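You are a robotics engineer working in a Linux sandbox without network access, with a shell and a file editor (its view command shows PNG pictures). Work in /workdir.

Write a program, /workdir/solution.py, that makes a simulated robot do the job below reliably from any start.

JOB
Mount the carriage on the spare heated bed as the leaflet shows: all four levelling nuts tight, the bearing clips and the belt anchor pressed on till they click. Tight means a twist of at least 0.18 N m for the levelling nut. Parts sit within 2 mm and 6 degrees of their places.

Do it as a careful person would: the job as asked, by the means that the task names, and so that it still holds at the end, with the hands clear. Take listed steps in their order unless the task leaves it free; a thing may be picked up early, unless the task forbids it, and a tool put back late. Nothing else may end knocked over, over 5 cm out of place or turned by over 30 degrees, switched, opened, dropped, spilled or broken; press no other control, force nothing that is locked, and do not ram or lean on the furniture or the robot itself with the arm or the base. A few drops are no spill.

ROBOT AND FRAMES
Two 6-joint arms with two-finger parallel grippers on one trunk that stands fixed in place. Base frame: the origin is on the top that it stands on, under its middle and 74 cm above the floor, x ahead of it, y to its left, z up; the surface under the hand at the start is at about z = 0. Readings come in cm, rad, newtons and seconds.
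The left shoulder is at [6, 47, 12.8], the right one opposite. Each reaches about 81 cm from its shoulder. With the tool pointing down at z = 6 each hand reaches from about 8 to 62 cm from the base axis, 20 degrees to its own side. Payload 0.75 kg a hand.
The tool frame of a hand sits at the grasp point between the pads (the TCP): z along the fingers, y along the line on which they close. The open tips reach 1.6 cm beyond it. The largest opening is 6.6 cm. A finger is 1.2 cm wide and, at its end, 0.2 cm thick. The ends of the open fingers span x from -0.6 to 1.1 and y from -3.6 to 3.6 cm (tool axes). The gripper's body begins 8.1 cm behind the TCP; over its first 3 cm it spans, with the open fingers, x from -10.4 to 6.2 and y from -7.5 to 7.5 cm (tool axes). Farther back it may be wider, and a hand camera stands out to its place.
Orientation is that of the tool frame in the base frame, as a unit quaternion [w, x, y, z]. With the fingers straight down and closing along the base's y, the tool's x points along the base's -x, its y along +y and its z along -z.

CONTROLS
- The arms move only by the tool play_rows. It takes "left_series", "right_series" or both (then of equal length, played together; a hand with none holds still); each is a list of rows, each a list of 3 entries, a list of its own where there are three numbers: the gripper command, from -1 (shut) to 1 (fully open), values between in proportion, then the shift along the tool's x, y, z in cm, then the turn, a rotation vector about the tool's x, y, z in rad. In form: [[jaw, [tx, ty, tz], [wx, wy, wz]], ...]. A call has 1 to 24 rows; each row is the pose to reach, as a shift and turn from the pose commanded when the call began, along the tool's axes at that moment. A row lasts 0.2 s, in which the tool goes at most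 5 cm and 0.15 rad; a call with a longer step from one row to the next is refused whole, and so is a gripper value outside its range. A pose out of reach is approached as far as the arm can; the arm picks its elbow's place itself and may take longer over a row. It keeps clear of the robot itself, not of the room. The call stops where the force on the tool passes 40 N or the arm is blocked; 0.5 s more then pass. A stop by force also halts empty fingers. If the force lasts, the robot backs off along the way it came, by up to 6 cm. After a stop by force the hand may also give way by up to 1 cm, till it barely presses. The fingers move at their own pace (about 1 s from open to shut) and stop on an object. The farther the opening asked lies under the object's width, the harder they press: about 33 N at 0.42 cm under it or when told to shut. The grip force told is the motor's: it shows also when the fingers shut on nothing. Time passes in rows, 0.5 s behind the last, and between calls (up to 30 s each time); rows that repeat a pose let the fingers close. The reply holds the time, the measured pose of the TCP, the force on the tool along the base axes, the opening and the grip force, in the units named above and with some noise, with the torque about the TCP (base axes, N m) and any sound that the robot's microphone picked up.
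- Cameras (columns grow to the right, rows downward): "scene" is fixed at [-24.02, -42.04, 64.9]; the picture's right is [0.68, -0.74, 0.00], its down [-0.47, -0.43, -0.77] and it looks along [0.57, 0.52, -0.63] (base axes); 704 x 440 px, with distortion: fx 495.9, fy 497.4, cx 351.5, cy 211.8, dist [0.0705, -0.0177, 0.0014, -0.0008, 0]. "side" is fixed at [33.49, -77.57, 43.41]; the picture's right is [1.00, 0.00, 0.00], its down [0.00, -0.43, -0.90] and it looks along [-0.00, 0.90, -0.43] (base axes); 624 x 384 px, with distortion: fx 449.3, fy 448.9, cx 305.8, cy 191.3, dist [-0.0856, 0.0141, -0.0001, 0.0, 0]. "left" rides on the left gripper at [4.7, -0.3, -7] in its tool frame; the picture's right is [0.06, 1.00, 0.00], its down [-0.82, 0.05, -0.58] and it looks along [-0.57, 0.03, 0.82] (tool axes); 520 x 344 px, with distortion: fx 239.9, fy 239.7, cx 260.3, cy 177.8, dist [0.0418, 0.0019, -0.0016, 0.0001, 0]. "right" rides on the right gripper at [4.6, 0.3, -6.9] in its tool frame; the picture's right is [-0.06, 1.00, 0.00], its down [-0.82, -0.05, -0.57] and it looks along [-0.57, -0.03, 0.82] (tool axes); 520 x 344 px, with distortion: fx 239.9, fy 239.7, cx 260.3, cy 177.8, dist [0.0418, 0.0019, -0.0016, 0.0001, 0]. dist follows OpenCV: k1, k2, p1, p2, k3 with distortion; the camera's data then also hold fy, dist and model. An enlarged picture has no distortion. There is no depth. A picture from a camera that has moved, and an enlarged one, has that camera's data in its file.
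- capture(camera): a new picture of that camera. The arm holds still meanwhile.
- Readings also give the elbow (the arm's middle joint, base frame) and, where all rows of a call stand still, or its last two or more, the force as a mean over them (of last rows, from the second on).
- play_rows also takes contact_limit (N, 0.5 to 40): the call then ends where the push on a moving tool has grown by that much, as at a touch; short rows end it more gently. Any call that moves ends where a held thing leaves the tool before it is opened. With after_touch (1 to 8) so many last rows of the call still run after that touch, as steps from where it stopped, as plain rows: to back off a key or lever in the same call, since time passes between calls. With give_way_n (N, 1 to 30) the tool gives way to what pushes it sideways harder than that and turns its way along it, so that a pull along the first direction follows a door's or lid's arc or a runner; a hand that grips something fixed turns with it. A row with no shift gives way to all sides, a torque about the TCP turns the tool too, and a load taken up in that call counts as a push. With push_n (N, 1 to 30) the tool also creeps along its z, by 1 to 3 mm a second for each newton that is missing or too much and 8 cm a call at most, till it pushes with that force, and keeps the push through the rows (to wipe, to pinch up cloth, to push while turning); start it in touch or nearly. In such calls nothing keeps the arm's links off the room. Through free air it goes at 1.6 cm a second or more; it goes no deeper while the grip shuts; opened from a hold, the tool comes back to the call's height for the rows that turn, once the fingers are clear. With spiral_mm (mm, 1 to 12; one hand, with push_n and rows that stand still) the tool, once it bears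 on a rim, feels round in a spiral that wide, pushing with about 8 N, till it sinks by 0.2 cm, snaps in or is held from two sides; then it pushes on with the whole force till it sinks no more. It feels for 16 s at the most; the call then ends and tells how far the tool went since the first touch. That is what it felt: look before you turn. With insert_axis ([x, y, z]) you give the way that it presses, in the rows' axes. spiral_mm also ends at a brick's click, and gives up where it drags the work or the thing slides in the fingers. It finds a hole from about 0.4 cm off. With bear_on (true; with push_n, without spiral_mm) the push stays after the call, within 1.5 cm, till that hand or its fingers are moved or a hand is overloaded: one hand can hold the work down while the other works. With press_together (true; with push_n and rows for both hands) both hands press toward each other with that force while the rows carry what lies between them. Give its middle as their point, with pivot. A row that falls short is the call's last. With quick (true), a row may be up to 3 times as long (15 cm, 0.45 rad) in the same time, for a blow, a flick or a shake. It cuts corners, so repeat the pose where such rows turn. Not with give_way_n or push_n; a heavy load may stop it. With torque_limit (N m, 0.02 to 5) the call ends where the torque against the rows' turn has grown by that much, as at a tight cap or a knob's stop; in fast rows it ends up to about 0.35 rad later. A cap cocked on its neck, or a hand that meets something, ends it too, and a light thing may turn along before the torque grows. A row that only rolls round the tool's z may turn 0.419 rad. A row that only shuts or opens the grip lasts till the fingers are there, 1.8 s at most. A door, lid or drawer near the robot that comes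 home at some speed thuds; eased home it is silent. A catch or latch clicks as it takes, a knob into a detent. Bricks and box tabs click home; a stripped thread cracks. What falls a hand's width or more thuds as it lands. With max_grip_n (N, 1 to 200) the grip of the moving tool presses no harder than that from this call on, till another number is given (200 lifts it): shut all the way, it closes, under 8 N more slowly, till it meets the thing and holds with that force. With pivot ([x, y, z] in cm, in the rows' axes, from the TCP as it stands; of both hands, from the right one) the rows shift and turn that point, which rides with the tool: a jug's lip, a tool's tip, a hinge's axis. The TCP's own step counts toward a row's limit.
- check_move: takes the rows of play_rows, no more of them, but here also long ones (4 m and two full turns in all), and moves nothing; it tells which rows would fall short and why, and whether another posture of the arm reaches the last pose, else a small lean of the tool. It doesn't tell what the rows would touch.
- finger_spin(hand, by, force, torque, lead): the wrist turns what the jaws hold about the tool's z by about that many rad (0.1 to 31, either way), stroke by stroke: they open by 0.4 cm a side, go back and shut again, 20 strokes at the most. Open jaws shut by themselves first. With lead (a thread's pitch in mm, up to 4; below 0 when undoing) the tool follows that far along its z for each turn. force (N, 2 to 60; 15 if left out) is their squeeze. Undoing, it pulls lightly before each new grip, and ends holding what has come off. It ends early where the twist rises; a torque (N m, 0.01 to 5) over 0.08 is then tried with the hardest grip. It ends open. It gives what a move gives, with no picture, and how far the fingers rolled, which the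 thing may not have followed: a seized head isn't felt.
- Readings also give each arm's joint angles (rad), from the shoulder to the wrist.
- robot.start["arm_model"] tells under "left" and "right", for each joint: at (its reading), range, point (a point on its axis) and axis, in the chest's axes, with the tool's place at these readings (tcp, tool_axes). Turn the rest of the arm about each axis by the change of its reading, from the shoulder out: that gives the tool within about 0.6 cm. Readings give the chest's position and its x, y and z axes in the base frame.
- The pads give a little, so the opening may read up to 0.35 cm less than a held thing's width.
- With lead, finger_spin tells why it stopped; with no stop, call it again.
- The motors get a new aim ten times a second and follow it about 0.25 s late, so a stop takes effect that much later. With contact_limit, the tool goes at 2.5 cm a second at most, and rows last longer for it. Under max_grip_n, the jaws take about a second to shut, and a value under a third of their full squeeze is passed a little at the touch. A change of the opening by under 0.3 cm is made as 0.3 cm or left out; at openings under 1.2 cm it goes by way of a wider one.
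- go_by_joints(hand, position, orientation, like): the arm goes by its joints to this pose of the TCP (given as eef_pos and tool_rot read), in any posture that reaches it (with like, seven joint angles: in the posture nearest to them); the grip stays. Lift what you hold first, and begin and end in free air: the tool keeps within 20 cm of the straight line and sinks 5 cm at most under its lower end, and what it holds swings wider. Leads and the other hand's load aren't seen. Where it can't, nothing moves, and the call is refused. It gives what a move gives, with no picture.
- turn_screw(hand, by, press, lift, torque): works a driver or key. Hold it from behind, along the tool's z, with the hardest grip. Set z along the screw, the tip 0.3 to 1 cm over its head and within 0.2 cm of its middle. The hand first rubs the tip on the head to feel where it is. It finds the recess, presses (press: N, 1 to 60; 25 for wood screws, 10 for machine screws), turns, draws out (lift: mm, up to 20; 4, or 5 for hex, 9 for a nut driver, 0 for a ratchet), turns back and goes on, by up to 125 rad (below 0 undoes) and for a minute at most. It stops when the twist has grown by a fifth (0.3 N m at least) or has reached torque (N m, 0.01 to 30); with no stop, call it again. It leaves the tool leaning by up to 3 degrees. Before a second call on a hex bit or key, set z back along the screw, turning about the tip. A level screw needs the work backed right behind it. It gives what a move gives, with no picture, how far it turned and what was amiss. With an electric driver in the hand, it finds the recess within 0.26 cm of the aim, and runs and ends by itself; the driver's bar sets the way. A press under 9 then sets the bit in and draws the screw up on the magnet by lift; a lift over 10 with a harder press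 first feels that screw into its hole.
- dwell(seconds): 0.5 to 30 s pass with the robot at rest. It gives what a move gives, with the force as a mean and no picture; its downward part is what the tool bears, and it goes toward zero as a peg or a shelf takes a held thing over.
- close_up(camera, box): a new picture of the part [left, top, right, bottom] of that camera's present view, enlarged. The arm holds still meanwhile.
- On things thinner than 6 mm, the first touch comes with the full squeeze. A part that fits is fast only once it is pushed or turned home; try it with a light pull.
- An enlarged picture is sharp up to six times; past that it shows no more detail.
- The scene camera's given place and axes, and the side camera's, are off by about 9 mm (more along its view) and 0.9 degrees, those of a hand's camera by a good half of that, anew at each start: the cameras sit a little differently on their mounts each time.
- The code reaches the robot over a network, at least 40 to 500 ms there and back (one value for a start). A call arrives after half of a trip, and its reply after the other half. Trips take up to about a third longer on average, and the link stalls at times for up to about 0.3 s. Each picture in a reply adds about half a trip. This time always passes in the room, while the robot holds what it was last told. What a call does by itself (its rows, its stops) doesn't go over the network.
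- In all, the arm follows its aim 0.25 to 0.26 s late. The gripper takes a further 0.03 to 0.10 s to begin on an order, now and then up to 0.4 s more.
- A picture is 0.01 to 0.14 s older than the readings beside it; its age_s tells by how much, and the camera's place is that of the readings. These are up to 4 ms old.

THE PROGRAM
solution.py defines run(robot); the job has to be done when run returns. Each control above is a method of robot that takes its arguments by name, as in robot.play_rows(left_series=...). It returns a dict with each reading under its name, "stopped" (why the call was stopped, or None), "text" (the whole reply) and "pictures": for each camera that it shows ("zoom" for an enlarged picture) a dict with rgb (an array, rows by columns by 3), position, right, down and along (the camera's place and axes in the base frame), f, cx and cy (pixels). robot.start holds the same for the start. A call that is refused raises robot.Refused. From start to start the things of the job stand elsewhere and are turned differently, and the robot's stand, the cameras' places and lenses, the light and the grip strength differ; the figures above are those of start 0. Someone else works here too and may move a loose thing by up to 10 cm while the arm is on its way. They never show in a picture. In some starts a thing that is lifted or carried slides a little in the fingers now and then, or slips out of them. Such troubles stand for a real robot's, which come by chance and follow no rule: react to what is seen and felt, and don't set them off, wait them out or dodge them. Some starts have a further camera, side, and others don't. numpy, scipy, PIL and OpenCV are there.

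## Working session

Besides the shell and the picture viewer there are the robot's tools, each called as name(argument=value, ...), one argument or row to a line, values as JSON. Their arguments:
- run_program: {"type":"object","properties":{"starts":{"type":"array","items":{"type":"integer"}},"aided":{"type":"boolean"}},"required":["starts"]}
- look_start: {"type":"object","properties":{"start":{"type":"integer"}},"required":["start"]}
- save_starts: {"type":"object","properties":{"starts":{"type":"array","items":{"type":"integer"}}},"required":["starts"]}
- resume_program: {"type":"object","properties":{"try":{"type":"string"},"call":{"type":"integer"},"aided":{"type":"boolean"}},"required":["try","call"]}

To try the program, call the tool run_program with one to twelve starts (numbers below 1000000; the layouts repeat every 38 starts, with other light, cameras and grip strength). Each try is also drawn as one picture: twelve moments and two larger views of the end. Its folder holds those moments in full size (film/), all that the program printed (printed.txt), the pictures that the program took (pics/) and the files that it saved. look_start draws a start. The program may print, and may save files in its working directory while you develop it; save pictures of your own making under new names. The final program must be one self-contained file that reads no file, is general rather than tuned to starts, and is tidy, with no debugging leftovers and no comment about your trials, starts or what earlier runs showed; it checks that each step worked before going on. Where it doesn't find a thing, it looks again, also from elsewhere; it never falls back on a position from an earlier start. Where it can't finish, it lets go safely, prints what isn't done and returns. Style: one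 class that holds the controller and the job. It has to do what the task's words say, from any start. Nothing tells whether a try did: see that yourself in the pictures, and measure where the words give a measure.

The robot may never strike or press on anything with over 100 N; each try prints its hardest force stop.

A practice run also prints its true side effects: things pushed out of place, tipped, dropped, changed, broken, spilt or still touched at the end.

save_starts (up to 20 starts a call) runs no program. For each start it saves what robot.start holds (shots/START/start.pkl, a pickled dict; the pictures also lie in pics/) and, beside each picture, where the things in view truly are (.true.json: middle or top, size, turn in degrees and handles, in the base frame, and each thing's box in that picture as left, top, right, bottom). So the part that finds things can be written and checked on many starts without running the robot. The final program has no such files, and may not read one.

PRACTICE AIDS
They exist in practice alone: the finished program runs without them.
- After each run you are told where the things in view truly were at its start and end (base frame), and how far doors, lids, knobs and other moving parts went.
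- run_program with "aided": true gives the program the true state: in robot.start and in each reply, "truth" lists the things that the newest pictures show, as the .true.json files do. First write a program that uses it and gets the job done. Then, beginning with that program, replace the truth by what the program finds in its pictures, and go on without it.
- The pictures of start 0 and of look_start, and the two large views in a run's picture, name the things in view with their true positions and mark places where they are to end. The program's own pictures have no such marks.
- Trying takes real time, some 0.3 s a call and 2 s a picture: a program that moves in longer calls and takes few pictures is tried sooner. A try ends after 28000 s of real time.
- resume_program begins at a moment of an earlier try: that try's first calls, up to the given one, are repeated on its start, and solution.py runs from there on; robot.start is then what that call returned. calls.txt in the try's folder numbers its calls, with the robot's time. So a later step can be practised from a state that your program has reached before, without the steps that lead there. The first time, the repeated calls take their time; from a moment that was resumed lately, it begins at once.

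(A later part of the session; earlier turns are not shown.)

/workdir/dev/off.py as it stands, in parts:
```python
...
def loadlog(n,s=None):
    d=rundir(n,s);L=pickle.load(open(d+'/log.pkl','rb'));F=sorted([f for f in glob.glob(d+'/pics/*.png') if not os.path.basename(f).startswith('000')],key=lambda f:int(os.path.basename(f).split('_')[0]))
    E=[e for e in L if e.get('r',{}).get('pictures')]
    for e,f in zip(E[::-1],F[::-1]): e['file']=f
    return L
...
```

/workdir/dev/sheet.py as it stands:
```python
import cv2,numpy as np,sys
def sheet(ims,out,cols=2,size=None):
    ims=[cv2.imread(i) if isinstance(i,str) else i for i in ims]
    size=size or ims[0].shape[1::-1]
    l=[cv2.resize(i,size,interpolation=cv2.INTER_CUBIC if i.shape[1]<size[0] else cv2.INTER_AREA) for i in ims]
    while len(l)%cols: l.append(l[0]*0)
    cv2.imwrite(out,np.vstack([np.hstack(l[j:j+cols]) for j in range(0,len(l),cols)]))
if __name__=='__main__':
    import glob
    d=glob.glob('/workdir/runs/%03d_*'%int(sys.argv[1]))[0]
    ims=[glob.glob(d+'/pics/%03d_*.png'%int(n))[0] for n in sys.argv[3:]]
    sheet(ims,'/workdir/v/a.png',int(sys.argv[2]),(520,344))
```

```bash
cd /workdir; cat dev/trailer.py dev/exp/common.py dev/exp/full.py dev/sm.sh dev/off.py dev/fs.py dev/ed.py; ls dev dev/exp; ls runs | tail -12
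```

```text
import sys; sys.path.insert(0,'/workdir/dev')
import harness, copy, traceback
np.set_printoptions(precision=2,suppress=True,linewidth=200)
RESUME=None
class Dev(Assembler):
    def say(self,*a):
        with open('dev.txt','a') as f: print('[%d %.0fs]'%(self.robot.n,self.state['clock']),*a,file=f)
    def look(self,hand,*a,**k):
        v=super().look(hand,*a,**k);v.n=self.robot.n
        self.robot.note('look',hand=hand,pose=v.pose,tool=v.tool,joints=v.joints,width=self.width(hand),wood=v.wood,bed=self.bed);return v
    def follow(self,hand,path,**k):
        q0=self.joints(hand);c0=self.arms[hand].command.copy();r=super().follow(hand,path,**k);h=self.arms[hand].held
        self.robot.note('follow',hand=hand,q0=q0,c0=c0,path=np.array(path),q=self.joints(hand),c=self.arms[hand].command.copy(),held=h and h.kind)
        return r
    def call(self,control,**k):
        r=super().call(control,**k)
        x={k:v for k,v in r.items() if v and not k.startswith(('left_','right_','chest','pictures','truth','text','clock','stopped in','stops so','hardest')) and 'joints allow' not in k}
        if x and 'torque grew' not in str(x): self.say('NOTE',control,str(x)[:250])
        return r
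    def snapshot(self,name):
        pickle_state={k:v for k,v in vars(self).items() if k not in('robot','state')}
        harness.pickle.dump((self.robot.n,pickle_state),open('snap_%s.pkl'%name,'wb'))
    def restore(self,path):
        n,st=harness.pickle.load(open(path,'rb'));vars(self).update(st)
        for p in self.parts+self.mounted+[a.held for a in self.arms.values()]:
            if p is not None and p.kind=='carriage': p.rest=CARRIAGE
            if p is not None and p.kind in RESTS: p.rest=min(RESTS[p.kind],key=lambda r:np.abs(r.frame[:3,:3]-p.rest.frame[:3,:3]).sum())
        self.robot.n=n
_ts=track_shape
def track_shape(view,body,*a,**k):
    f=_ts(view,body,*a,**k)
    JOB.robot.note('fit',view=getattr(view,'n',None),pose=f.pose,score=f.score,count=f.count,edges=getattr(f,'edges',None));return f
def run(robot):
    global JOB
    robot=harness.Logged(robot)
    if RESUME: JOB=job=Dev.__new__(Dev);job.robot=robot;job.state=robot.start;job.restore(RESUME)
    else: JOB=job=Dev(robot)
    try: experiment(job)
    except Exception: traceback.print_exc(file=sys.stdout)
    finally:
        robot.save();print('press',job.state.get('hardest press of base, trunk or arm so far'),'stops',job.state.get('stops so far'))
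def setup(j):
    for h in SIDE: j.resync(h)
    for h in SIDE: j.park(h)
    j.find_bed();V=[]
    for h in SIDE:
        j.calibrate(h);j.adjust();V+=j.survey(h)
        if h=='left': c=j.find_carriage()
    j.take_stock(V)
    j.say(j.bed[:3,3],j.far_edge[20:160:5]);j.say([(p.kind,*p.pose[:2,3].round(1).tolist()) for p in j.parts])
    j.snapshot('cal')
def experiment(j):
    j.work()
#!/bin/bash
# usage: sm.sh RUN START
grep -v '  trim\|  feel\|gauge\|stroke False\|press \|heard.: .snap' /workdir/runs/$(printf %03d $1)_start$2/dev.txt | cut -c1-${3:-170}
import sys,os,glob,pickle,json; os.chdir('/workdir'); sys.path.insert(0,'/workdir/dev')
from job import *
from sheet import sheet
np.set_printoptions(precision=2,suppress=True,linewidth=200)
def rundir(n,s=None): return glob.glob('/workdir/runs/%03d_start%s*'%(n,'' if s is None else s))[0] if s is None else '/workdir/runs/%03d_start%d'%(n,s)
def loadlog(n,s=None):
    d=rundir(n,s);L=pickle.load(open(d+'/log.pkl','rb'));F=sorted([f for f in glob.glob(d+'/pics/*.png') if not os.path.basename(f).startswith('000')],key=lambda f:int(os.path.basename(f).split('_')[0]))
    E=[e for e in L if e.get('r',{}).get('pictures')]
    for e,f in zip(E[::-1],F[::-1]): e['file']=f
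    return L
def picture(d,e):
    (c,p),=e['r']['pictures'].items();p=dict(p);p['rgb']=cv2.imread(e['file'])[...,::-1];return p
def views(n,s=None,only=None):
    d=rundir(n,s);L=loadlog(n,s);out=[]
    for a,b in zip(L,L[1:]):
        if b.get('tag')=='look' and (only is None or b['n'] in only):
            v=make_view(picture(d,a),b['wood']);v.pose,v.tool,v.joints,v.n,v.hand,v.bed,v.width=b['pose'],b['tool'],b['joints'],b['n'],b['hand'],b['bed'],b['width']
            hulls=[(hull+(0,b['width']/2,0))*(1,side,1) for hull in FINGER_HULLS for side in(-1,1)]
            v.free=1-silhouette(v,v.tool,hulls,3);out.append(v)
    return out
def show(v,k=1,mask=True):
    im=cv2.resize(v.image[...,::-1],None,fx=k,fy=k,interpolation=cv2.INTER_CUBIC).clip(0,255);im=(255*(im/255.)**.8).astype(np.uint8)
    if mask: cv2.drawContours(im,cv2.findContours(cv2.resize(v.free,None,fx=k,fy=k,interpolation=0),1,1)[0],-1,(255,255,0),1)
    return im
def dots(im,v,fit,k):
    if fit.count:
        r=edge_errors(v,fit.pose,fit.edges)
        for p,e in zip(project(v,fit.pose,fit.edges.points),r): cv2.circle(im,tuple(np.round(((p+.5)*k-.5)*16).astype(int)),16,(0,255,0) if abs(e)<max(1,v.focal[0]/500) else (255,0,255),-1,cv2.LINE_AA,4)
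def hueim(v):
    hue_mask(v,'wood');c=np.array([(90,130,170),(120,0,255),(0,0,130),(0,255,255),(0,130,255),(255,0,0),(230,230,230),(0,0,0)],np.uint8)
    return c[v.hues]*v.free[...,None]
def truth(s):
    d={}
    for c in('scene','side','left','right'):
        for t in json.load(open(f'/workdir/shots/{s%38}/pics/000_{c}.true.json'))['things']: d[t['name'],tuple(t['centre'])]=t
    return list(d.values())
def fitsheet(n,s,calls,cols=2,k=1.5,out='/workdir/v/a.png',draw=True):
    L=loadlog(n,s);ims=[]
    for v in views(n,s,calls):
        im=show(v,k,False)
        for e in L:
            if draw and e.get('tag')=='fit' and e['view']==v.n: dots(im,v,Record(**e),k)
        cv2.putText(im,'%d '%v.n+' '.join('%.2f/%d'%(e['score'],e['count']) for e in L if e.get('tag')=='fit' and e['view']==v.n)[:70],(5,20),0,.6,(255,255,255),2)
        ims.append(im)
    sheet(ims,out,cols)
def wire(im,v,frame,solids,k,col=(0,255,0)):
    for base,way,m in solids:
        for ring in (base,base+way):
            P=np.concatenate([np.linspace(a,b,6) for a,b in zip(ring,np.roll(ring,-1,0))])
            cv2.polylines(im,[np.round(((project(v,frame,P)+.5)*k-.5)*16).astype(np.int32)],True,col,1,cv2.LINE_AA,4)
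from off import *
a=sys.argv;n,s=int(a[1]),int(a[2]);calls=[int(x) for x in a[3].split(',')] if len(a)>3 else None
if calls is None: print([(e['n'],e['hand'][0]) for e in loadlog(n,s) if e.get('tag')=='look'])
else: fitsheet(n,s,calls,int(a[4]) if len(a)>4 else 2,float(a[5]) if len(a)>5 else 1.3,draw=len(a)<7)
def sub(f,*pairs):
    f='/workdir/src/'+f if '/' not in f else f
    s=open(f).read()
    for a,b in zip(pairs[::2],pairs[1::2]):
        assert a in s,(f,a[:70]);s=s.replace(a,b)
    open(f,'w').write(s)
def between(f,a,b,new):
    f='/workdir/src/'+f if '/' not in f else f
    s=open(f).read();i=s.index(a);j=len(s) if b is None else s.index(b,i+1)
    open(f,'w').write(s[:i]+new+s[j:])
dev:
__pycache__
base.py
beds.pkl
cal1.pkl
cal1.py
cal2.py
cal3.py
calp.pkl
col.py
dims.py
ed.py
exp
fb2.py
fing.py
fing2.py
fing3.py
fitbed.py
fitgeo.py
fr1.py
fs.py
gc.pkl
geo.py
harness.py
job.py
kin.py
kin0.py
kp.py
off.py
plan.py
plot.py
sheet.py
sm.sh
t1.py
t2.py
t3.py
t4.py
t5.py
trailer.py
vis0.py

dev/exp:
common.py
e1.py
e2.py
e3.py
e4.py
full.py
027_start0
028_start0
029_start0
030_start0
031_start0
032_start0
033_start1
033_start13
033_start2
033_start22
033_start5
033_start9
```

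```bash
cd /workdir; grep -n '== fitted carriage' runs/033_start{1,2,5,13}/dev.txt; awk '/== fitted carriage/{f=1} /== fitted bearing/{f=0} f' runs/033_start1/dev.txt | grep -v '  feel\|  trim' | cut -c1-200 | head -130
```

```text
runs/033_start1/dev.txt:107:[305 504s] == fitted carriage True True
runs/033_start2/dev.txt:116:[314 532s] == fitted carriage True True
runs/033_start5/dev.txt:119:[316 466s] == fitted carriage True True
runs/033_start13/dev.txt:90:[267 485s] == fitted carriage True True
[305 504s] == fitted carriage True True
[317 521s] picked nut [22.51 -5.57  0.14] [-0.1  -0.03  1.96] 3.17
[322 528s] gauge 0.61 0.94/51 [ 0.15  0.08  0.19 -0.    0.51  0.27] [0.04 0.01 2.  ] [-0.22 -0.21]
[325 531s] gauge 0.57 0.98/63 [0.14 0.01 0.06 0.27 0.78 0.16] [0.05 0.02 2.  ] [-0.18 -0.76]
[326 531s] gauge 0.44 0.77/49 [0.14 0.01 0.06 0.27 0.78 0.15] [-0.03  0.04  2.07] [-1.33  0.13]
[333 542s] stop 1.24 [0. 0.] [-0.01 -0.04 -1.24]
[336 544s] gauge 0.57 0.92/57 [0.16 0.05 0.15 0.17 0.55 0.17] [0.02 0.03 2.04] [-1.22 -0.35]
[337 544s] gauge 0.45 0.78/51 [0.17 0.04 0.15 0.17 0.55 0.17] [-0.05  0.04  2.11] [-1.66  0.57]
[343 553s] stop 1.14 [0.06 0.02] [-0.    0.05 -1.14]
[346 556s] gauge 0.57 0.94/58 [0.17 0.05 0.14 0.12 0.53 0.22] [-0.01  0.03  2.07] [-1.44  0.16]
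[347 556s] gauge 0.44 0.81/54 [0.17 0.04 0.14 0.11 0.54 0.21] [-0.06  0.04  2.12] [-1.72  0.56]
[351 562s] stop 1.12 [-0.04  0.1 ] [ 0.15  0.01 -1.12]
[354 565s] gauge 0.60 0.97/66 [ 0.03 -0.02  0.04  0.43  0.97  0.17] [-0.03  0.03  2.09] [-1.26  0.45]
[355 565s] gauge 0.42 0.79/52 [ 0.   -0.02  0.05  0.43  0.98  0.15] [-0.05  0.05  2.1 ] [-1.98  0.55]
[360 572s] stop 1.11 [ 0.02 -0.1 ] [-0.03  0.06 -1.11]
[363 575s] gauge 0.58 0.98/49 [0.18 0.04 0.19 0.04 0.46 0.2 ] [0.01 0.04 2.05] [-1.4  -0.22]
[364 575s] gauge 0.42 0.79/50 [0.18 0.03 0.19 0.04 0.46 0.2 ] [-0.05  0.04  2.11] [-1.72  0.44]
[372 587s] stop 1.09 [-0.04 -0.12] [-0.22 -0.09 -1.09]
[375 590s] gauge 0.56 0.98/50 [0.18 0.04 0.17 0.01 0.43 0.16] [-0.03  0.03  2.1 ] [-1.01  0.57]
[376 590s] gauge 0.43 0.80/49 [0.18 0.03 0.18 0.   0.43 0.16] [-0.06  0.03  2.11] [-1.32  0.99]
[390 610s] stop 1.11 [-0.12  0.02] [-0.03 -0.16 -1.1 ]
[393 613s] gauge 0.56 0.97/66 [0.13 0.01 0.04 0.39 0.87 0.18] [-0.03  0.03  2.1 ] [-1.13  0.57]
[394 613s] gauge 0.43 0.80/52 [0.13 0.   0.04 0.39 0.87 0.17] [-0.06  0.04  2.12] [-1.65  0.88]
[403 626s] stop 0.72 [ 0.08 -0.12] [-0.1   0.05 -0.72]
[406 630s] down 0.24688747386511373
[413 642s] stroke False [ 0.06 -0.11  0.46] -2.7 3.24 [0.02, 0.02, 0.03]
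[417 652s] stroke False [ 0.02 -0.07  0.47] -2.69 3.29 [-0.04, -0.09, 0.03]
[421 662s] stroke False [ 0.08 -0.13  0.48] -2.7 3.22 [0.11, 0.02, 0.02]
[425 672s] stroke False [ 0.09 -0.14  0.54] -2.7 3.19 [0.35, -0.01, 0.04]
[429 682s] stroke False [ 0.1  -0.18  0.52] -2.69 3.26 [-0.12, 0.25, 0.05]
[433 692s] stroke False [ 0.08 -0.08  0.6 ] -2.7 3.26 [-0.26, 0.03, 0.01]
[437 702s] stroke False [ 0.08 -0.11  0.53] -2.69 3.17 [0.18, 0.12, 0.07]
[442 711s] stroke True [-0.02 -0.17  0.52] 1.55 3.17 [0.15, 0.1, -0.18]
[455 729s] tight [(0.11, 12), (0.14, 13), (0.18, 16), (0.26, 18), (0.39, 22)]
[458 732s] sight nut 0.61/97 [ 0.02 -0.    0.05 -0.02 -0.09 -0.19]
[458 732s] == fitted nut True True
[474 757s] picked nut [10.69 11.31  0.14] [-0.04 -0.    1.8 ] 3.22
[479 765s] gauge 0.55 0.85/121 [ 0.02  0.17  0.07 -0.06  0.15 -0.46] [-0.02 -0.    1.82] [-0.27  0.24]
[482 768s] gauge 0.53 0.83/147 [-0.06  0.14 -0.   -0.23  0.25 -0.59] [-0.03  0.    1.83] [-0.47  0.31]
[483 768s] gauge 0.51 0.59/52 [-0.11  0.13 -0.01 -0.23  0.25 -0.58] [-0.03  0.02  1.81] [-0.86  0.19]
[488 775s] stop 0.85 [0. 0.] [ 0.08  0.03 -0.85]
[492 780s] down 0.5030928242612271
[500 795s] stroke False [-0.1   0.07  0.61] -2.7 3.26 [0.03, -0.15, 0.06]
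[504 806s] stroke False [-0.07  0.07  0.61] -2.69 3.26 [0.1, -0.27, 0.04]
[508 818s] stroke False [-0.06  0.06  0.66] -2.69 3.19 [0.11, -0.18, 0.08]
[512 828s] stroke False [0.02 0.   0.66] -2.7 3.22 [0.17, -0.1, 0.05]
[516 838s] stroke False [-0.08 -0.    0.67] -2.69 3.29 [0.06, -0.08, 0.06]
[520 850s] stroke False [-0.08  0.08  0.67] -2.69 3.26 [0.28, -0.18, 0.07]
[525 862s] stroke True [-0.09  0.02  0.67] -2.64 3.17 [-0.01, 0.08, -0.16]
[542 888s] tight [(0.08, 7), (0.1, 6), (0.11, 14), (0.2, 18), (0.29, 19), (0.35, 20), (0.38, 25)]
[545 891s] sight nut 0.56/91 [-0.06  0.05  0.04 -0.17 -0.1  -0.2 ]
[545 891s] == fitted nut True True
[562 919s] picked nut [42.89 -7.88  0.14] [-0.14  0.03  1.9 ] 3.19
[567 927s] gauge 0.45 0.91/211 [ 0.14  0.03  0.03 -0.51 -0.11 -0.38] [-0.13  0.02  1.89] [ 0.39 -0.32]
[570 930s] gauge 0.53 0.83/166 [ 0.14  0.04 -0.01 -0.19 -0.03 -0.42] [-0.14  0.02  1.9 ] [ 0.81 -0.4 ]
[571 930s] gauge 0.53 0.66/71 [ 0.1   0.04 -0.01 -0.19 -0.03 -0.42] [-0.13  0.01  1.85] [0.05 0.38]
[574 935s] stop 0.99 [0. 0.] [ 0.1  -0.06 -0.98]
[578 939s] down 0.526579903807258
[583 951s] stroke False [ 0.1  -0.41  0.66] 2.69 3.19 [-0.06, 0.12, 0.07]
[587 961s] stroke False [ 0.1  -0.45  0.64] 2.69 3.19 [0.12, 0.1, 0.03]
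[591 972s] stroke False [ 0.1  -0.34  0.61] 2.69 3.19 [-0.15, 0.06, 0.03]
[595 983s] stroke False [ 0.09 -0.29  0.67] 2.7 3.19 [-0.22, 0.03, 0.01]
[599 994s] stroke False [ 0.1  -0.29  0.66] 2.7 3.19 [-0.07, 0.14, 0.06]
[603 1006s] stroke False [ 0.09 -0.27  0.65] 2.7 3.19 [0.04, 0.27, 0.04]
[607 1017s] stroke False [ 0.09 -0.27  0.72] 2.69 3.17 [-0.2, 0.21, 0.03]
[615 1030s] stroke True [-0.3  -0.06  0.44] -1.67 3.24 [0.41, -0.09, -0.13]
[632 1054s] tight [(0.09, 10), (0.03, 3), (0.13, 7), (0.19, 16), (0.27, 17), (0.29, 27), (0.42, 32)]
[635 1057s] sight nut 0.52/79 [ 0.    0.06  0.01 -0.49  0.14 -0.37]
[635 1057s] == fitted nut True True
[655 1093s] picked nut [  8.62 -11.35   0.05] [-0.14  0.16  2.08] 3.22
[660 1103s] gauge 0.49 0.72/73 [ 0.15  0.16 -0.01 -0.08 -0.04 -0.03] [-0.21  0.01  1.98] [ 0.23 -0.18]
[663 1106s] gauge 0.52 0.59/42 [ 0.18  0.17 -0.01  0.01  0.04 -0.13] [-0.18  0.01  1.92] [ 0.54 -0.07]
[664 1106s] gauge 0.42 0.64/49 [ 0.13  0.15 -0.    0.01  0.04 -0.15] [-0.24  0.03  1.95] [-0.12  1.46]
[669 1113s] stop 0.88 [0. 0.] [-0.15 -0.01 -0.88]
[672 1117s] down 0.34247154864151447
[677 1127s] stroke False [-0.15  0.04  0.72] -2.7 3.19 [0.05, 0.09, 0.06]
[684 1142s] stroke False [-0.17  0.02  0.51] -2.7 3.24 [-0.13, 0.06, 0.07]
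[688 1153s] stroke False [-0.21  0.    0.5 ] -2.69 3.29 [-0.17, -0.06, 0.06]
[692 1164s] stroke False [-0.2   0.    0.51] -2.69 3.29 [-0.25, 0.03, 0.04]
[696 1175s] stroke False [-0.21  0.01  0.6 ] -2.69 3.24 [0.11, 0.08, 0.06]
[700 1187s] stroke False [-0.12  0.01  0.55] -2.7 3.19 [-0.16, -0.11, -0.02]
[704 1198s] stroke False [-0.1  -0.02  0.59] -2.69 3.19 [-0.16, -0.01, 0.09]
[709 1207s] stroke True [0.08 0.25 0.59] 1.84 3.24 [-0.01, 0.02, -0.2]
[722 1225s] tight [(0.11, 12), (0.16, 11), (0.26, 23), (0.32, 21), (0.39, 28)]
[725 1228s] sight nut 0.62/105 [0.05 0.1  0.05 0.25 0.09 0.29]
[725 1228s] == fitted nut True True
[730 1239s] sight nut 0.49/79 [ 0.03 -0.05  0.13  0.05  0.53 -0.09]
[746 1262s] tight [(0.33, 26), (0.4, 34)]
[753 1276s] sight nut 0.55/86 [ 0.01 -0.    0.11 -0.51 -0.32 -0.22]
[770 1300s] tight [(0.02, 7), (0.18, 15), (0.38, 30)]
[779 1320s] sight nut 0.55/86 [ 0.12  0.06  0.12  0.07 -0.14 -0.09]
[795 1343s] tight [(0.23, 22), (0.15, 18), (0.41, 34)]
[804 1363s] sight nut 0.52/82 [ 0.05  0.02  0.13 -0.12 -0.15  0.11]
[818 1383s] tight [(0.4, 26)]
[835 1413s] picked bearing [16.86 10.96  0.03] [ 0.3  -0.08  2.34] 2.28
[840 1421s] gauge 0.90 0.84/161 [ 0.09  0.04  0.01  0.03 -0.16 -0.2 ] [0.3  0.02 2.39] [-0.03  0.33]
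[843 1424s] gauge 0.93 0.73/90 [ 0.06  0.04 -0.05 -0.01 -0.05 -0.14] [0.29 0.02 2.39] [-0.04  0.42]
[844 1424s] gauge 0.95 0.46/67 [ 0.04  0.01 -0.06 -0.   -0.06 -0.14] [0.29 0.03 2.37] [0.04 0.57]
[852 1435s] stop 0.11 [0. 0.] [ 0.04 -0.02 -0.1 ]
[856 1440s] sight bearing 1.00/60 [ 0.03  0.07 -0.04 -0.1   0.01 -0.17]
```

```bash
cd /workdir; awk '/== fitted carriage/{f=1} /== fitted bearing/{f=0} f' runs/033_start5/dev.txt | grep -v '  feel\|  trim' | cut -c1-200 | head -150
```

```text
[316 466s] == fitted carriage True True
[332 486s] picked nut [44.85 18.85  0.11] [-0.02 -0.08  1.86] 3.27
[337 492s] gauge 0.55 0.96/66 [0.01 0.19 0.12 0.23 0.64 0.02] [-0.    0.    1.92] [-0.31 -0.19]
[340 495s] gauge 0.59 0.90/64 [ 0.03  0.2   0.17  0.12  0.46 -0.07] [-0.    0.01  1.93] [-0.56 -0.47]
[341 495s] gauge 0.52 0.74/46 [ 0.04  0.19  0.16  0.12  0.46 -0.06] [-0.02  0.02  1.93] [-0.8  -0.45]
[349 505s] stop 0.87 [0. 0.] [-0.08  0.   -0.87]
[352 508s] down 0.24728389866185935
[357 519s] stroke False [0.18 0.02 0.59] -2.7 3.27 [0.24, -0.25, -0.01]
[361 528s] stroke False [0.14 0.03 0.65] -2.7 3.2 [0.27, 0.06, 0.06]
[365 538s] stroke False [ 0.23 -0.05  0.68] -2.7 3.2 [0.2, -0.21, 0.03]
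[369 547s] stroke False [ 0.2  -0.02  0.69] -2.7 3.25 [-0.05, -0.11, 0.05]
[373 557s] stroke False [ 0.26 -0.03  0.7 ] -2.7 3.23 [0.09, -0.03, 0.1]
[377 566s] stroke False [ 0.12 -0.02  0.72] -2.7 3.17 [-0.19, -0.1, 0.06]
[384 580s] stroke False [ 0.24 -0.02  0.65] -2.69 3.17 [0.03, -0.03, 0.11]
[390 589s] sight nut 0.59/84 [ 0.03 -0.03  0.07  0.29 -0.05 -0.15]
[390 589s] == fitted nut False True
[406 616s] picked nut [ 12.06 -22.64   0.1 ] [-0.06  0.02  1.95] 3.23
[435 663s] picked nut [16.12 -1.94  0.09] [-0.12  0.03  2.02] 3.23
[440 671s] gauge 0.53 0.80/105 [ 0.09  0.03  0.02 -0.13  0.17  0.07] [-0.08 -0.01  2.04] [-0.2   0.27]
[443 674s] gauge 0.53 0.81/137 [ 0.1   0.06  0.01 -0.14  0.14  0.07] [-0.07 -0.01  2.04] [-0.22  0.34]
[444 674s] gauge 0.51 0.70/119 [ 0.02 -0.04  0.02 -0.12  0.13  0.06] [-0.08 -0.01  2.03] [0.06 0.35]
[450 682s] stop 0.85 [0. 0.] [ 0.19 -0.01 -0.84]
[454 686s] down 0.3769256475947789
[463 702s] stroke False [-0.07  0.14  0.63] -2.7 3.2 [0.2, -0.08, 0.02]
[467 714s] stroke False [-0.14  0.13  0.67] -2.69 3.23 [0.27, 0.07, 0.07]
[471 727s] stroke False [-0.03  0.11  0.68] -2.69 3.27 [0.1, -0.19, 0.04]
[475 738s] stroke False [-0.07  0.1   0.69] -2.69 3.25 [0.08, -0.1, 0.04]
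[479 750s] stroke False [-0.06  0.1   0.68] -2.7 3.17 [0.0, -0.25, 0.03]
[483 760s] stroke False [-0.07  0.07  0.7 ] -2.69 3.2 [0.09, -0.16, 0.05]
[487 771s] stroke False [-0.06  0.09  0.69] -2.69 3.25 [0.03, -0.17, 0.12]
[492 779s] stroke True [-0.01  0.13  0.66] 2.43 3.2 [-0.1, 0.02, -0.24]
[505 795s] tight [(0.28, 17), (0.26, 20), (0.13, 11), (0.31, 24), (0.4, 24)]
[508 798s] sight nut 0.60/100 [ 0.06 -0.06  0.09 -0.21  0.01 -0.43]
[508 798s] == fitted nut True True
[519 818s] picked nut [41.67 -3.08  0.08] [-0.1  -0.05  1.91] 3.2
[524 825s] gauge 0.44 0.94/214 [ 0.21  0.08  0.   -0.44 -0.33 -0.18] [-0.07 -0.02  1.98] [0.15 0.25]
[527 828s] gauge 0.51 0.88/198 [ 0.17  0.05  0.   -0.38 -0.05 -0.23] [-0.08 -0.03  2.01] [-0.02  0.27]
[528 828s] gauge 0.48 0.68/77 [ 0.09  0.06 -0.01 -0.37 -0.07 -0.26] [-0.1  -0.01  1.99] [-0.45 -0.35]
[535 838s] stop 0.82 [0. 0.] [ 0.14 -0.01 -0.82]
[539 842s] down 0.573823172596881
[548 859s] stroke False [0.11 0.   0.22] 2.7 3.2 [-0.01, -0.21, 0.06]
[554 872s] stroke False [0.11 0.22 0.64] 2.7 3.2 [0.08, -0.04, 0.04]
[558 882s] stroke False [0.12 0.24 0.71] 2.7 3.2 [0.12, -0.13, 0.03]
[562 892s] stroke False [0.09 0.11 0.85] 2.69 3.2 [0.19, 0.14, 0.0]
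[566 903s] stroke False [0.1  0.17 0.92] 2.7 3.17 [0.03, -0.16, 0.05]
[573 917s] stroke True [-0.22 -0.11  0.2 ] 1.08 3.2 [-0.09, -0.13, -0.04]
[581 928s] sight nut 0.49/70 [ 0.04  0.11  0.08  0.46  0.55 -0.08]
[581 928s] == fitted nut False True
[602 960s] picked nut [ 61.43 -10.41   0.01] [ 0.03 -0.04  2.22] 3.25
[631 1008s] picked nut [14.15 -0.02  0.1 ] [-0.07 -0.    2.01] 3.2
[636 1017s] gauge 0.57 0.75/88 [ 0.16  0.11  0.07 -0.11  0.11 -0.12] [-0.02 -0.    2.16] [ 0.26 -1.07]
[639 1020s] gauge 0.57 0.73/105 [ 0.23  0.11  0.06 -0.04  0.08 -0.09] [-0.04 -0.    2.21] [ 0.5  -1.12]
[640 1020s] gauge 0.47 0.29/19 [ 0.16  0.07  0.08 -0.05  0.06 -0.14] [-0.04  0.01  2.19] [ 0.15 -1.45]
[644 1025s] stop 1.43 [0. 0.] [ 0.01 -0.03 -1.43]
[647 1028s] gauge 0.58 0.70/98 [ 0.19  0.12  0.05 -0.05  0.06 -0.08] [-0.04 -0.    2.21] [ 0.35 -1.3 ]
[648 1028s] gauge 0.51 0.41/26 [ 0.12  0.13  0.06 -0.06  0.04 -0.11] [-0.05  0.01  2.2 ] [ 0.46 -1.38]
[654 1035s] stop 0.86 [ 0.04 -0.02] [-0.04 -0.05 -0.86]
[657 1038s] down 0.4350220129891185
[666 1053s] stroke False [-0.02 -0.16  0.59] -2.69 3.2 [0.13, 0.0, 0.04]
[670 1062s] stroke False [ 0.02 -0.15  0.58] -2.69 3.23 [0.19, 0.09, 0.04]
[674 1073s] stroke False [-0.01 -0.13  0.58] -2.69 3.27 [0.18, 0.12, 0.07]
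[678 1082s] stroke False [ 0.04 -0.14  0.59] -2.7 3.25 [0.3, -0.14, 0.0]
[682 1093s] stroke False [ 0.02 -0.13  0.59] -2.69 3.17 [0.33, 0.13, 0.06]
[686 1104s] stroke False [ 0.   -0.13  0.63] -2.69 3.23 [0.25, 0.11, 0.01]
[690 1114s] stroke False [ 0.01 -0.11  0.64] -2.69 3.27 [0.24, 0.06, 0.04]
[695 1122s] stroke True [ 0.04 -0.09  0.62] 2.18 3.17 [0.03, 0.13, -0.24]
[704 1134s] tight [(0.22, 17), (0.31, 24), (0.39, 32)]
[707 1137s] sight nut 0.54/88 [ 0.02 -0.01  0.06 -0.14 -0.03  0.21]
[707 1137s] == fitted nut True True
[712 1148s] sight nut 0.52/83 [ 0.04  0.08  0.07 -0.24  0.05 -0.04]
[743 1187s] tight [(0.04, 3), (0.1, 11), (0.14, 2), (0.1, 12), (0.12, 12), (0.2, 13), (0.28, 18), (0.3, 23), (0.35, 24), (0.39, 25)]
[749 1197s] sight nut 0.51/79 [ 0.12 -0.06  0.13 -0.1  -0.04  0.05]
[764 1216s] tight [(0.35, 24), (0.5, 38)]
[773 1236s] sight nut 0.51/80 [ 0.07  0.08  0.18  0.41 -0.04 -0.01]
[808 1281s] not tight [(0.05, 5), (0.04, 10), (0.02, 13), (0.07, 11), (0.02, 8), (0.02, 6), (0.05, 4), (0.04, 4), (0.02, 10), (0.03, 10), (0.04, 4), (0.03, 4), (0.04, 3)]
[809 1284s] stroke False [-0.09 -0.03  0.26] 2.69 3.25 [0.18, 0.13, 0.04]
```

```bash
cd /workdir; grep -l finger_spin runs/*/calls.txt; grep -h -A1 finger_spin runs/*/calls.txt | cut -c1-260 | head -40; cat dev/harness.py; cat dev/exp/e4.py
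```

```text
runs/022_start0/calls.txt
270 484.3 s finger_spin
271 484.5 s capture
--
273 487.0 s finger_spin
274 487.2 s capture
import pickle, time, numpy as np
class Logged:
    def __init__(s,robot):
        s._r=robot;s.start=robot.start;s.Refused=robot.Refused;s.log=[];s.n=0;s.t0=time.time()
    def __getattr__(s,name):
        f=getattr(s._r,name)
        def g(**kw):
            try: r=f(**kw)
            except s.Refused as e:
                s.log.append(dict(n=s.n,name=name,kw=kw,refused=str(e)));raise
            s.n+=1
            rr={k:v for k,v in r.items() if k!='pictures'}
            rr['pictures']={c:{k:v for k,v in p.items() if k!='rgb'} for c,p in r.get('pictures',{}).items()}
            s.log.append(dict(n=s.n,name=name,kw=kw,r=rr,t=time.time()-s.t0));return r
        return g
    def note(s,tag,**kw): s.log.append(dict(n=s.n,name='note',tag=tag,**kw))
    def save(s): pickle.dump(s.log,open('log.pkl','wb'))
RESUME='/workdir/runs/021_start0/snap_carriage.pkl'
def experiment(j):
    j.robot.n=240
    for c in CRADLES: j.mount_part('clip',shift(*c,PLATE_HEIGHT))
    for c in CRADLES[:0]: j.mount_part('bearing',shift(*c,PLATE_HEIGHT))
```

```bash
cd /workdir; for s in 2 13; do echo == $s; awk '/== fitted carriage/{f=1} /== fitted bearing/{f=0} f' runs/033_start$s/dev.txt | grep -v '  feel\|  trim\|gauge' | cut -c1-220 | head -100; done
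```

```text
== 2
[314 532s] == fitted carriage True True
[331 558s] picked nut [47.02  5.    0.1 ] [-0.15  0.04  1.91] 3.2
[346 578s] stop 1.25 [0. 0.] [-0.03  0.03 -1.25]
[359 595s] stop 1.33 [-0.06 -0.02] [-0.08 -0.19 -1.33]
[368 606s] stop 1.35 [-0.06  0.02] [-0.01 -0.03 -1.35]
[378 618s] stop 1.34 [0.02 0.1 ] [ 0.13  0.12 -1.34]
[392 636s] stop 0.88 [ 0.06 -0.08] [-0.09  0.01 -0.88]
[395 640s] down 0.38042077836091154
[400 652s] stroke False [-0.25  0.12  0.57] -2.7 3.2 [0.28, 0.14, 0.03]
[404 664s] stroke False [-0.08  0.    0.66] -2.69 3.2 [-0.41, 0.06, 0.02]
[408 676s] stroke False [-0.12 -0.    0.68] -2.7 3.2 [-0.26, 0.04, 0.04]
[412 688s] stroke False [-0.15  0.02  0.79] -2.69 3.2 [-0.31, 0.03, 0.05]
[416 699s] stroke False [-0.18  0.05  0.76] -2.7 3.26 [-0.24, 0.08, 0.07]
[424 716s] stroke False [-0.19  0.08  0.56] -2.69 3.3 [-0.29, 0.15, 0.05]
[428 727s] stroke False [-0.22  0.04  0.67] -2.7 3.2 [-0.03, 0.22, 0.06]
[433 736s] stroke True [0.39 0.41 0.55] 2.02 3.2 [-0.1, -0.08, -0.11]
[452 763s] tight [(0.08, 10), (0.11, 8), (0.15, 13), (0.08, 7), (0.21, 17), (0.34, 24), (0.34, 28), (0.39, 30)]
[455 766s] sight nut 0.55/85 [ 0.06  0.07  0.02 -0.13  0.23 -0.19]
[455 766s] == fitted nut True True
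[469 792s] picked nut [40.05 -8.32  0.11] [-0.07  0.01  1.95] 3.26
[496 841s] picked nut [13.91  1.91  0.18] [0.01 0.08 1.94] 3.26
[511 862s] stop 0.87 [0. 0.] [ 0.09  0.01 -0.87]
[515 867s] down 0.5194802501020168
[525 885s] stroke False [-0.1   0.08  0.57] -2.69 3.2 [0.13, -0.32, 0.08]
[529 896s] stroke False [-0.05  0.08  0.58] -2.7 3.23 [0.04, -0.17, -0.01]
[533 908s] stroke False [-0.04  0.07  0.63] -2.69 3.3 [0.08, -0.17, 0.08]
[537 919s] stroke False [-0.03  0.08  0.64] -2.7 3.26 [0.2, -0.22, 0.07]
[541 930s] stroke False [-0.05  0.08  0.66] -2.69 3.2 [0.06, -0.11, 0.07]
[545 942s] stroke False [-0.01  0.08  0.67] -2.7 3.23 [0.24, 0.07, 0.07]
[549 954s] stroke False [-0.02  0.08  0.67] -2.69 3.3 [-0.02, -0.11, 0.06]
[554 963s] stroke True [-0.01  0.2   0.67] 2.36 3.2 [-0.11, 0.13, -0.22]
[571 988s] tight [(0.19, 24), (0.21, 15), (0.3, 20), (0.37, 30), (0.28, 21), (0.08, 6), (0.4, 23)]
[574 991s] sight nut 0.56/89 [ 0.04  0.06  0.04 -0.15  0.16  0.01]
[574 991s] == fitted nut True True
[586 1013s] picked nut [ 41.94 -15.72   0.15] [-0.    0.13  1.84] 3.26
[607 1044s] stop 1.45 [0. 0.] [-0.16 -0.04 -1.44]
[618 1058s] stop 0.97 [-0.02  0.  ] [ 0.04 -0.07 -0.97]
[622 1064s] down 0.5584461637523226
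[631 1081s] stroke False [0.12 0.15 0.42] 2.69 3.26 [0.08, 0.04, 0.07]
[635 1091s] stroke False [0.14 0.09 0.36] 2.69 3.23 [-0.02, 0.4, 0.02]
[639 1102s] stroke False [0.17 0.07 0.33] 2.7 3.2 [0.02, 0.35, 0.04]
[643 1112s] stroke False [0.18 0.07 0.28] 2.7 3.23 [-0.11, 0.1, 0.02]
[649 1126s] stroke False [0.09 0.16 0.36] 2.69 3.26 [0.01, 0.34, 0.02]
[653 1136s] stroke False [0.07 0.11 0.33] 2.69 3.2 [-0.12, -0.01, 0.08]
[657 1147s] stroke False [0.15 0.05 0.18] 2.68 3.2 [-0.19, 0.22, 0.13]
[664 1159s] stroke True [0.3  0.02 0.38] -2.62 3.2 [0.07, -0.02, -0.09]
[693 1200s] not tight [(0.1, 12), (0.1, 15), (0.13, 9), (0.16, 14), (0.22, 17), (0.29, 18), (0.34, 21), (0.36, 26), (0.08, 7), (0.21, 17), (0.03, 6), (0.04, 9), (0.03, 5)]
[694 1202s] NOTE play_rows {'stopped': 'stopped in row 2 (right hand): the force on the tool passed its limit at 40 N (the readings are from after the stop); the commanded pose is now the measured one'}
[695 1202s] stroke False [ 1.56 -1.49  0.44] -1.03 0.0 [-0.14, 0.07, -0.01]
[701 1212s] sight nut 0.57/74 [ 0.09  0.05  0.08 -0.21  0.21 -0.04]
[701 1212s] == fitted nut False True
[716 1239s] picked nut [ 31.45 -26.56   0.08] [-0.03  0.01  1.95] 3.2
[744 1290s] picked nut [13.96  1.73  0.16] [ 0.04 -0.1   1.99] 3.2
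[759 1311s] stop 0.86 [0. 0.] [ 0.15 -0.07 -0.86]
[762 1315s] down 0.39733882789760583
[770 1329s] stroke False [-0.02 -0.04  0.56] -2.7 3.23 [0.29, 0.1, 0.05]
[774 1340s] stroke False [-0.02 -0.05  0.56] -2.7 3.2 [0.29, 0.18, 0.08]
[778 1350s] stroke False [-0.06 -0.06  0.58] -2.7 3.26 [0.01, 0.11, 0.07]
[782 1361s] stroke False [-0.07 -0.04  0.58] -2.69 3.26 [0.19, 0.15, 0.03]
[786 1372s] stroke False [-0.07 -0.04  0.61] -2.69 3.2 [-0.21, 0.28, 0.0]
[790 1382s] stroke False [-0.03 -0.06  0.65] -2.7 3.2 [0.37, 0.08, 0.08]
[794 1392s] stroke False [-0.02 -0.04  0.65] -2.7 3.26 [0.14, 0.06, 0.13]
[799 1401s] stroke True [-0.04 -0.04  0.68] 2.57 3.2 [-0.01, 0.12, -0.29]
[810 1417s] tight [(0.21, 19), (0.13, 15), (0.37, 25), (0.41, 28)]
[813 1420s] sight nut 0.61/95 [-0.04  0.02  0.03 -0.13  0.1   0.06]
[813 1420s] == fitted nut True True
[817 1431s] sight nut 0.55/89 [-0.01  0.02  0.11 -0.27  0.28  0.51]
[834 1456s] tight [(0.32, 24), (0.27, 18), (0.21, 14), (0.46, 31)]
[841 1470s] sight nut 0.54/85 [ 0.02  0.01  0.06 -0.29  0.11  0.34]
[857 1494s] tight [(0.1, 3), (0.26, 17), (0.42, 30)]
[866 1514s] sight nut 0.50/78 [ 0.1   0.06  0.15 -0.09 -0.22 -0.06]
[889 1548s] NOTE play_rows {'stopped': 'stopped in row 3 (right hand): the held thing left the tool; the commanded pose is now the measured one'}
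[901 1566s] not tight [(0.13, 14), (0.24, 24), (0.33, 30), (0.07, 7), (0.13, 14), (0.19, 15), (0.03, 4), (0.0, 0), (-0.02, 1), (0.0, 4), (-0.01, 8), (0.01, 0), (0.0, 5)]
[902 1568s] stroke False [ 2.03 -0.41  0.64] 2.69 0.0 [-0.02, 0.03, -0.05]
== 13
[267 485s] == fitted carriage True True
[281 511s] picked nut [ 47.52 -10.2    0.12] [-0.1  -0.05  1.96] 3.29
[300 538s] stop 1.53 [0. 0.] [-0.04 -0.   -1.53]
[308 548s] stop 1.40 [-0.02 -0.02] [ 0.08 -0.05 -1.4 ]
[318 561s] stop 1.66 [-0.06  0.02] [-0.03  0.03 -1.67]
[330 577s] stop 1.36 [-0.08  0.  ] [ 0.07  0.03 -1.36]
[340 590s] stop 1.38 [-0.12  0.  ] [ 0.1   0.1  -1.37]
[348 600s] stop 1.14 [-0.12 -0.08] [ 0.23  0.03 -1.13]
[359 615s] stop 1.40 [ 0.14 -0.06] [-0.02 -0.22 -1.4 ]
[368 627s] stop 1.11 [ 0.12 -0.06] [ 0.19 -0.12 -1.11]
[376 636s] stop 1.00 [ 0.12 -0.04] [ 0.11 -0.17 -1.  ]
[381 643s] down 0.6565269773548963
[395 664s] sight nut 0.00/0 [-0. -0.  0.  0.  0. -0.]
[395 664s] == fitted nut False False
[409 696s] picked nut [50.98  9.21  0.06] [-0.02  0.05  1.98] 3.29
[423 717s] stop 0.97 [0. 0.] [ 0.11 -0.02 -0.97]
[426 721s] down 0.40399701451697184
[436 738s] stroke False [-0.11  0.1   0.43] -2.69 3.22 [0.18, -0.06, 0.04]
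[440 749s] stroke False [-0.14  0.05  0.48] -2.69 3.18 [-0.03, -0.01, 0.08]
[444 759s] stroke False [-0.22  0.1   0.46] -2.7 3.29 [0.16, -0.15, 0.0]
[448 770s] stroke False [-0.18  0.1   0.5 ] -2.7 3.26 [0.07, -0.1, 0.06]
[452 781s] stroke False [-0.2   0.08  0.53] -2.7 3.18 [0.18, -0.22, 0.01]
[456 791s] stroke False [-0.13  0.04  0.52] -2.7 3.22 [0.18, -0.07, 0.01]
[460 802s] stroke False [-0.17  0.05  0.52] -2.7 3.29 [0.36, -0.1, 0.07]
[465 811s] stroke True [-0.12  0.15  0.51] 2.1 3.18 [-0.01, -0.04, -0.26]
[478 830s] tight [(0.15, 8), (0.23, 20), (0.31, 25), (0.37, 30), (0.46, 35)]
[481 834s] sight nut 0.55/89 [ 0.05 -0.03  0.06 -0.42 -0.16  0.1 ]
[481 834s] == fitted nut True True
[496 863s] picked nut [ 55.13 -24.17   0.08] [ 0.04 -0.04  1.85] 3.29
[508 881s] stop 0.98 [0. 0.] [-0.01 -0.07 -0.99]
[511 885s] down 0.415332052439674
[519 900s] stroke False [ 0.13 -0.16  0.68] 2.69 3.29 [0.19, -0.24, 0.03]
[523 911s] stroke False [ 0.14 -0.07  0.61] 2.69 3.18 [0.13, -0.13, 0.05]
[527 921s] stroke False [ 0.16 -0.09  0.7 ] 2.69 3.18 [0.04, -0.2, 0.07]
[531 932s] stroke False [ 0.12 -0.14  0.74] 2.69 3.29 [0.29, -0.31, 0.06]
[539 949s] stroke False [ 0.1  -0.18  0.78] 2.69 3.29 [-0.01, 0.2, 0.1]
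[547 966s] stroke False [ 0.04 -0.04  0.68] 2.69 3.22 [0.23, -0.24, 0.06]
[551 978s] stroke False [0.08 0.01 0.84] 2.68 3.18 [-0.08, -0.06, 0.14]
[558 990s] stroke True [-0.01 -0.18  0.57] -2.62 3.18 [-0.28, -0.31, -0.13]
[575 1015s] tight [(0.11, 10), (0.11, 15), (0.15, 13), (0.19, 19), (0.24, 22), (0.26, 18), (0.42, 30)]
[578 1019s] sight nut 0.48/77 [ 0.09  0.04  0.09 -0.28 -0.07  0.04]
[578 1019s] == fitted nut True True
[593 1046s] picked nut [ 48.37 -19.89   0.13] [ 0.03 -0.05  1.95] 3.22
[621 1098s] picked nut [18.09 -0.16  0.17] [-0.14  0.1   1.98] 3.26
[637 1121s] stop 1.53 [0. 0.] [-0.14  0.11 -1.53]
[648 1136s] stop 0.98 [0. 0.] [ 0.19 -0.06 -0.98]
[651 1140s] down 0.4282274508036242
[659 1156s] stroke False [-0.45  0.25  0.39] -2.7 3.18 [0.32, -0.03, 0.03]
[663 1166s] stroke False [-0.34  0.23  0.42] -2.7 3.26 [0.11, 0.0, 0.1]
[667 1178s] stroke False [-0.4   0.26  0.41] -2.7 3.29 [0.24, 0.02, 0.05]
[671 1190s] stroke False [-0.36  0.23  0.43] -2.7 3.18 [0.28, -0.15, 0.07]
[675 1202s] stroke False [-0.35  0.24  0.44] -2.7 3.18 [0.03, -0.04, 0.05]
[679 1213s] stroke False [-0.37  0.23  0.4 ] -2.7 3.26 [0.12, 0.01, 0.02]
[683 1225s] stroke False [-0.44  0.23  0.43] -2.69 3.29 [0.25, -0.04, 0.14]
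[688 1234s] stroke True [-0.3   0.34  0.4 ] 2.54 3.18 [-0.17, 0.12, -0.21]
[703 1256s] tight [(0.13, 12), (0.07, 8), (0.16, 14), (0.33, 16), (0.37, 33), (0.47, 32)]
[706 1259s] sight nut 0.53/85 [ 0.09  0.06  0.03 -0.17 -0.13  0.15]
[706 1259s] == fitted nut True True
[713 1276s] sight nut 0.05/8 [-0.12 -0.29  0.01  0.06 -0.04 -0.01]
```

```bash
cd /workdir/dev; cat ../runs/022_start0/dev.txt | cut -c1-400 | tail -30; python - <<'E'
from off import *
L=loadlog(22,0)
for e in L:
    if e['name']=='finger_spin': print(e['kw'],e['r']['text'][:1200])
E
cat ../runs/022_start0/printed.txt | tail -20
```

```text
[251 429s]   trim [ 0.    0.04 -0.29]
[253 431s]   feel 0.38 0.15 [ 45.7  -23.82] [-0.6, 0.5, 0.9]
[254 432s]   feel -0.05 0.00 [ 45.6  -23.89] [-3.6, -2.5, 0.3]
[255 434s] picked nut [ 45.88 -23.71   0.06] [0.01 0.01 1.85] 3.26
[260 442s] gauge 0.48 0.81 [ 0.17  0.17  0.07 -0.39  0.36  0.08] [-0.01  0.01  1.86] [-0.39 -0.42]
[263 445s] gauge 0.50 0.77 [ 0.13  0.18  0.04 -0.08  0.23  0.08] [-0.01  0.01  1.86] [-0.47 -0.31]
[263 445s]   trim [0.04 0.09 0.08]
[264 447s]   trim [-0.01 -0.04  0.07]
[266 450s]   feel 0.27 0.00 [26.68 -1.81] [-1.0, -5.2, -0.2]
[267 451s]   feel 0.22 0.20 [26.7  -1.86] [0.6, 0.4, 2.5]
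[268 452s]   feel -0.07 0.16 [26.7  -1.89] [0.0, -1.1, 1.7]
[268 452s] stop -0.6698248169895912
[268 452s]  {}
[269 452s] gauge 0.54 0.83 [ 0.1   0.18  0.05 -0.32  0.24  0.05] [-0.02  0.01  1.87] [-0.61 -0.47]
[270 452s] truth [([27.2, -2.0, 4.5], 1.0, 2)]
[271 484s] right {'stopped': 'the grip shut on nothing', 'clock': 484.3, 'fingers rolled': 3.7, 'strokes': 3} [ 0.3   0.12 -0.28] [ 1.15  0.58  1.26 -0.03  1.28  1.78] 0.0
[272 484s] truth [([27.2, -2.0, 4.2], 154.0, 0)]
[274 487s] right {'stopped': 'the jaws are shut, and hold nothing', 'clock': 487.0, 'fingers rolled': 0.0, 'strokes': 0} [ 0.3   0.11 -0.28] [ 1.15  0.58  1.26 -0.03  1.28  1.78] 0.0
[275 487s] truth [([27.2, -2.0, 4.2], 154.0, 0)]
{'hand': 'right', 'by': 12, 'force': 15, 'torque': 0.25, 'lead': 0.7} clock: 484.3
left_eef_pos: [34.29, 47.04, 20.08]
left_tool_rot: [0.018, -0.001, 1.0, 0.009]
left_wrist_force: [0.6, 0.5, 0.2]
left_mean force: [0.8, 0.24, 0.0]
left_wrist_torque: [0.0, -0.03, 0.03]
left_gripper_width: 1.94
left_gripper_force: 0.1
left_joint angles: [0.012, -0.269, 0.0, 1.95, -0.019, 1.428, 0.017]
left_elbow: [3.77, 47.01, 43.31]
right_eef_pos: [27.2, -1.0, 6.47]
right_tool_rot: [0.014, 0.31, 0.951, 0.006]
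right_wrist_force: [1.0, 3.0, 2.1]
right_mean force: [1.75, 3.93, 2.66]
right_wrist_torque: [0.0, 0.01, -0.05]
right_gripper_width: 0.0
right_gripper_force: 23.2
right_joint angles: [1.148, 0.583, 0.0, 1.262, -0.026, 1.283, 1.785]
right_elbow: [14.8, -27.39, 34.62]
chest position: [-0.01, 0.02, 12.81]
chest axes: [[1.0, 0.0, 0.0], [0.0, 1.0, 0.0], [0.0, 0.0, 1.0]]
fingers rolled: 3.7
strokes: 3
stopped: the grip shut on nothing
{'hand': 'right', 'by': 12, 'force': 15, 'torque': 0.25, 'lead': 0.7} clock: 487.0
left_eef_pos: [34.29, 47.04, 20.08]
left_tool_rot: [0.018, -0.002, 1.0, 0.009]
left_wrist_force: [1.0, -0.2, -0.6]
left_mean force: [0.42, 0.03, -0.25]
left_wrist_torque: [0.0, 0.01, -0.02]
left_gripper_width: 1.94
left_gripper_force: 0.1
left_joint angles: [0.012, -0.269, 0.0, 1.95, -0.019, 1.428, 0.017]
left_elbow: [3.77, 47.01, 43.31]
right_eef_pos: [27.2, -1.01, 6.47]
right_tool_rot: [0.014, 0.31, 0.951, 0.006]
right_wrist_force: [1.5, 3.6, 2.2]
right_mean force: [1.44, 3.41, 2.36]
right_wrist_torque: [-0.04, 0.04, 0.01]
right_gripper_width: 0.0
right_gripper_force: 22.9
right_joint angles: [1.148, 0.583, 0.0, 1.262, -0.026, 1.283, 1.785]
right_elbow: [14.8, -27.39, 34.62]
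chest position: [-0.01, 0.02, 12.81]
chest axes: [[1.0, 0.0, 0.0], [0.0, 1.0, 0.0], [0.0, 0.0, 1.0]]
fingers rolled: 0.0
strokes: 0
stopped: the jaws are shut, and hold nothing
left_wrist_torque: [0.0, 0.01, -0.02]
left_gripper_width: 1.94
left_gripper_force: 0.1
left_joint angles: [0.012, -0.269, 0.0, 1.95, -0.019, 1.428, 0.017]
left_elbow: [3.77, 47.01, 43.31]
right_eef_pos: [27.2, -1.01, 6.47]
right_tool_rot: [0.014, 0.31, 0.951, 0.006]
right_wrist_force: [1.5, 3.6, 2.2]
right_mean force: [1.44, 3.41, 2.36]
right_wrist_torque: [-0.04, 0.04, 0.01]
right_gripper_width: 0.0
right_gripper_force: 22.9
right_joint angles: [1.148, 0.583, 0.0, 1.262, -0.026, 1.283, 1.785]
right_elbow: [14.8, -27.39, 34.62]
chest position: [-0.01, 0.02, 12.81]
chest axes: [[1.0, 0.0, 0.0], [0.0, 1.0, 0.0], [0.0, 0.0, 1.0]]
fingers rolled: 0.0
strokes: 0
stopped: the jaws are shut, and hold nothing
press None stops None
```

```bash
cd /workdir/dev; python fs.py 33 1 322,325,326,354,479,482,483,570,663 3 1.2
```

```text
(no output)
```

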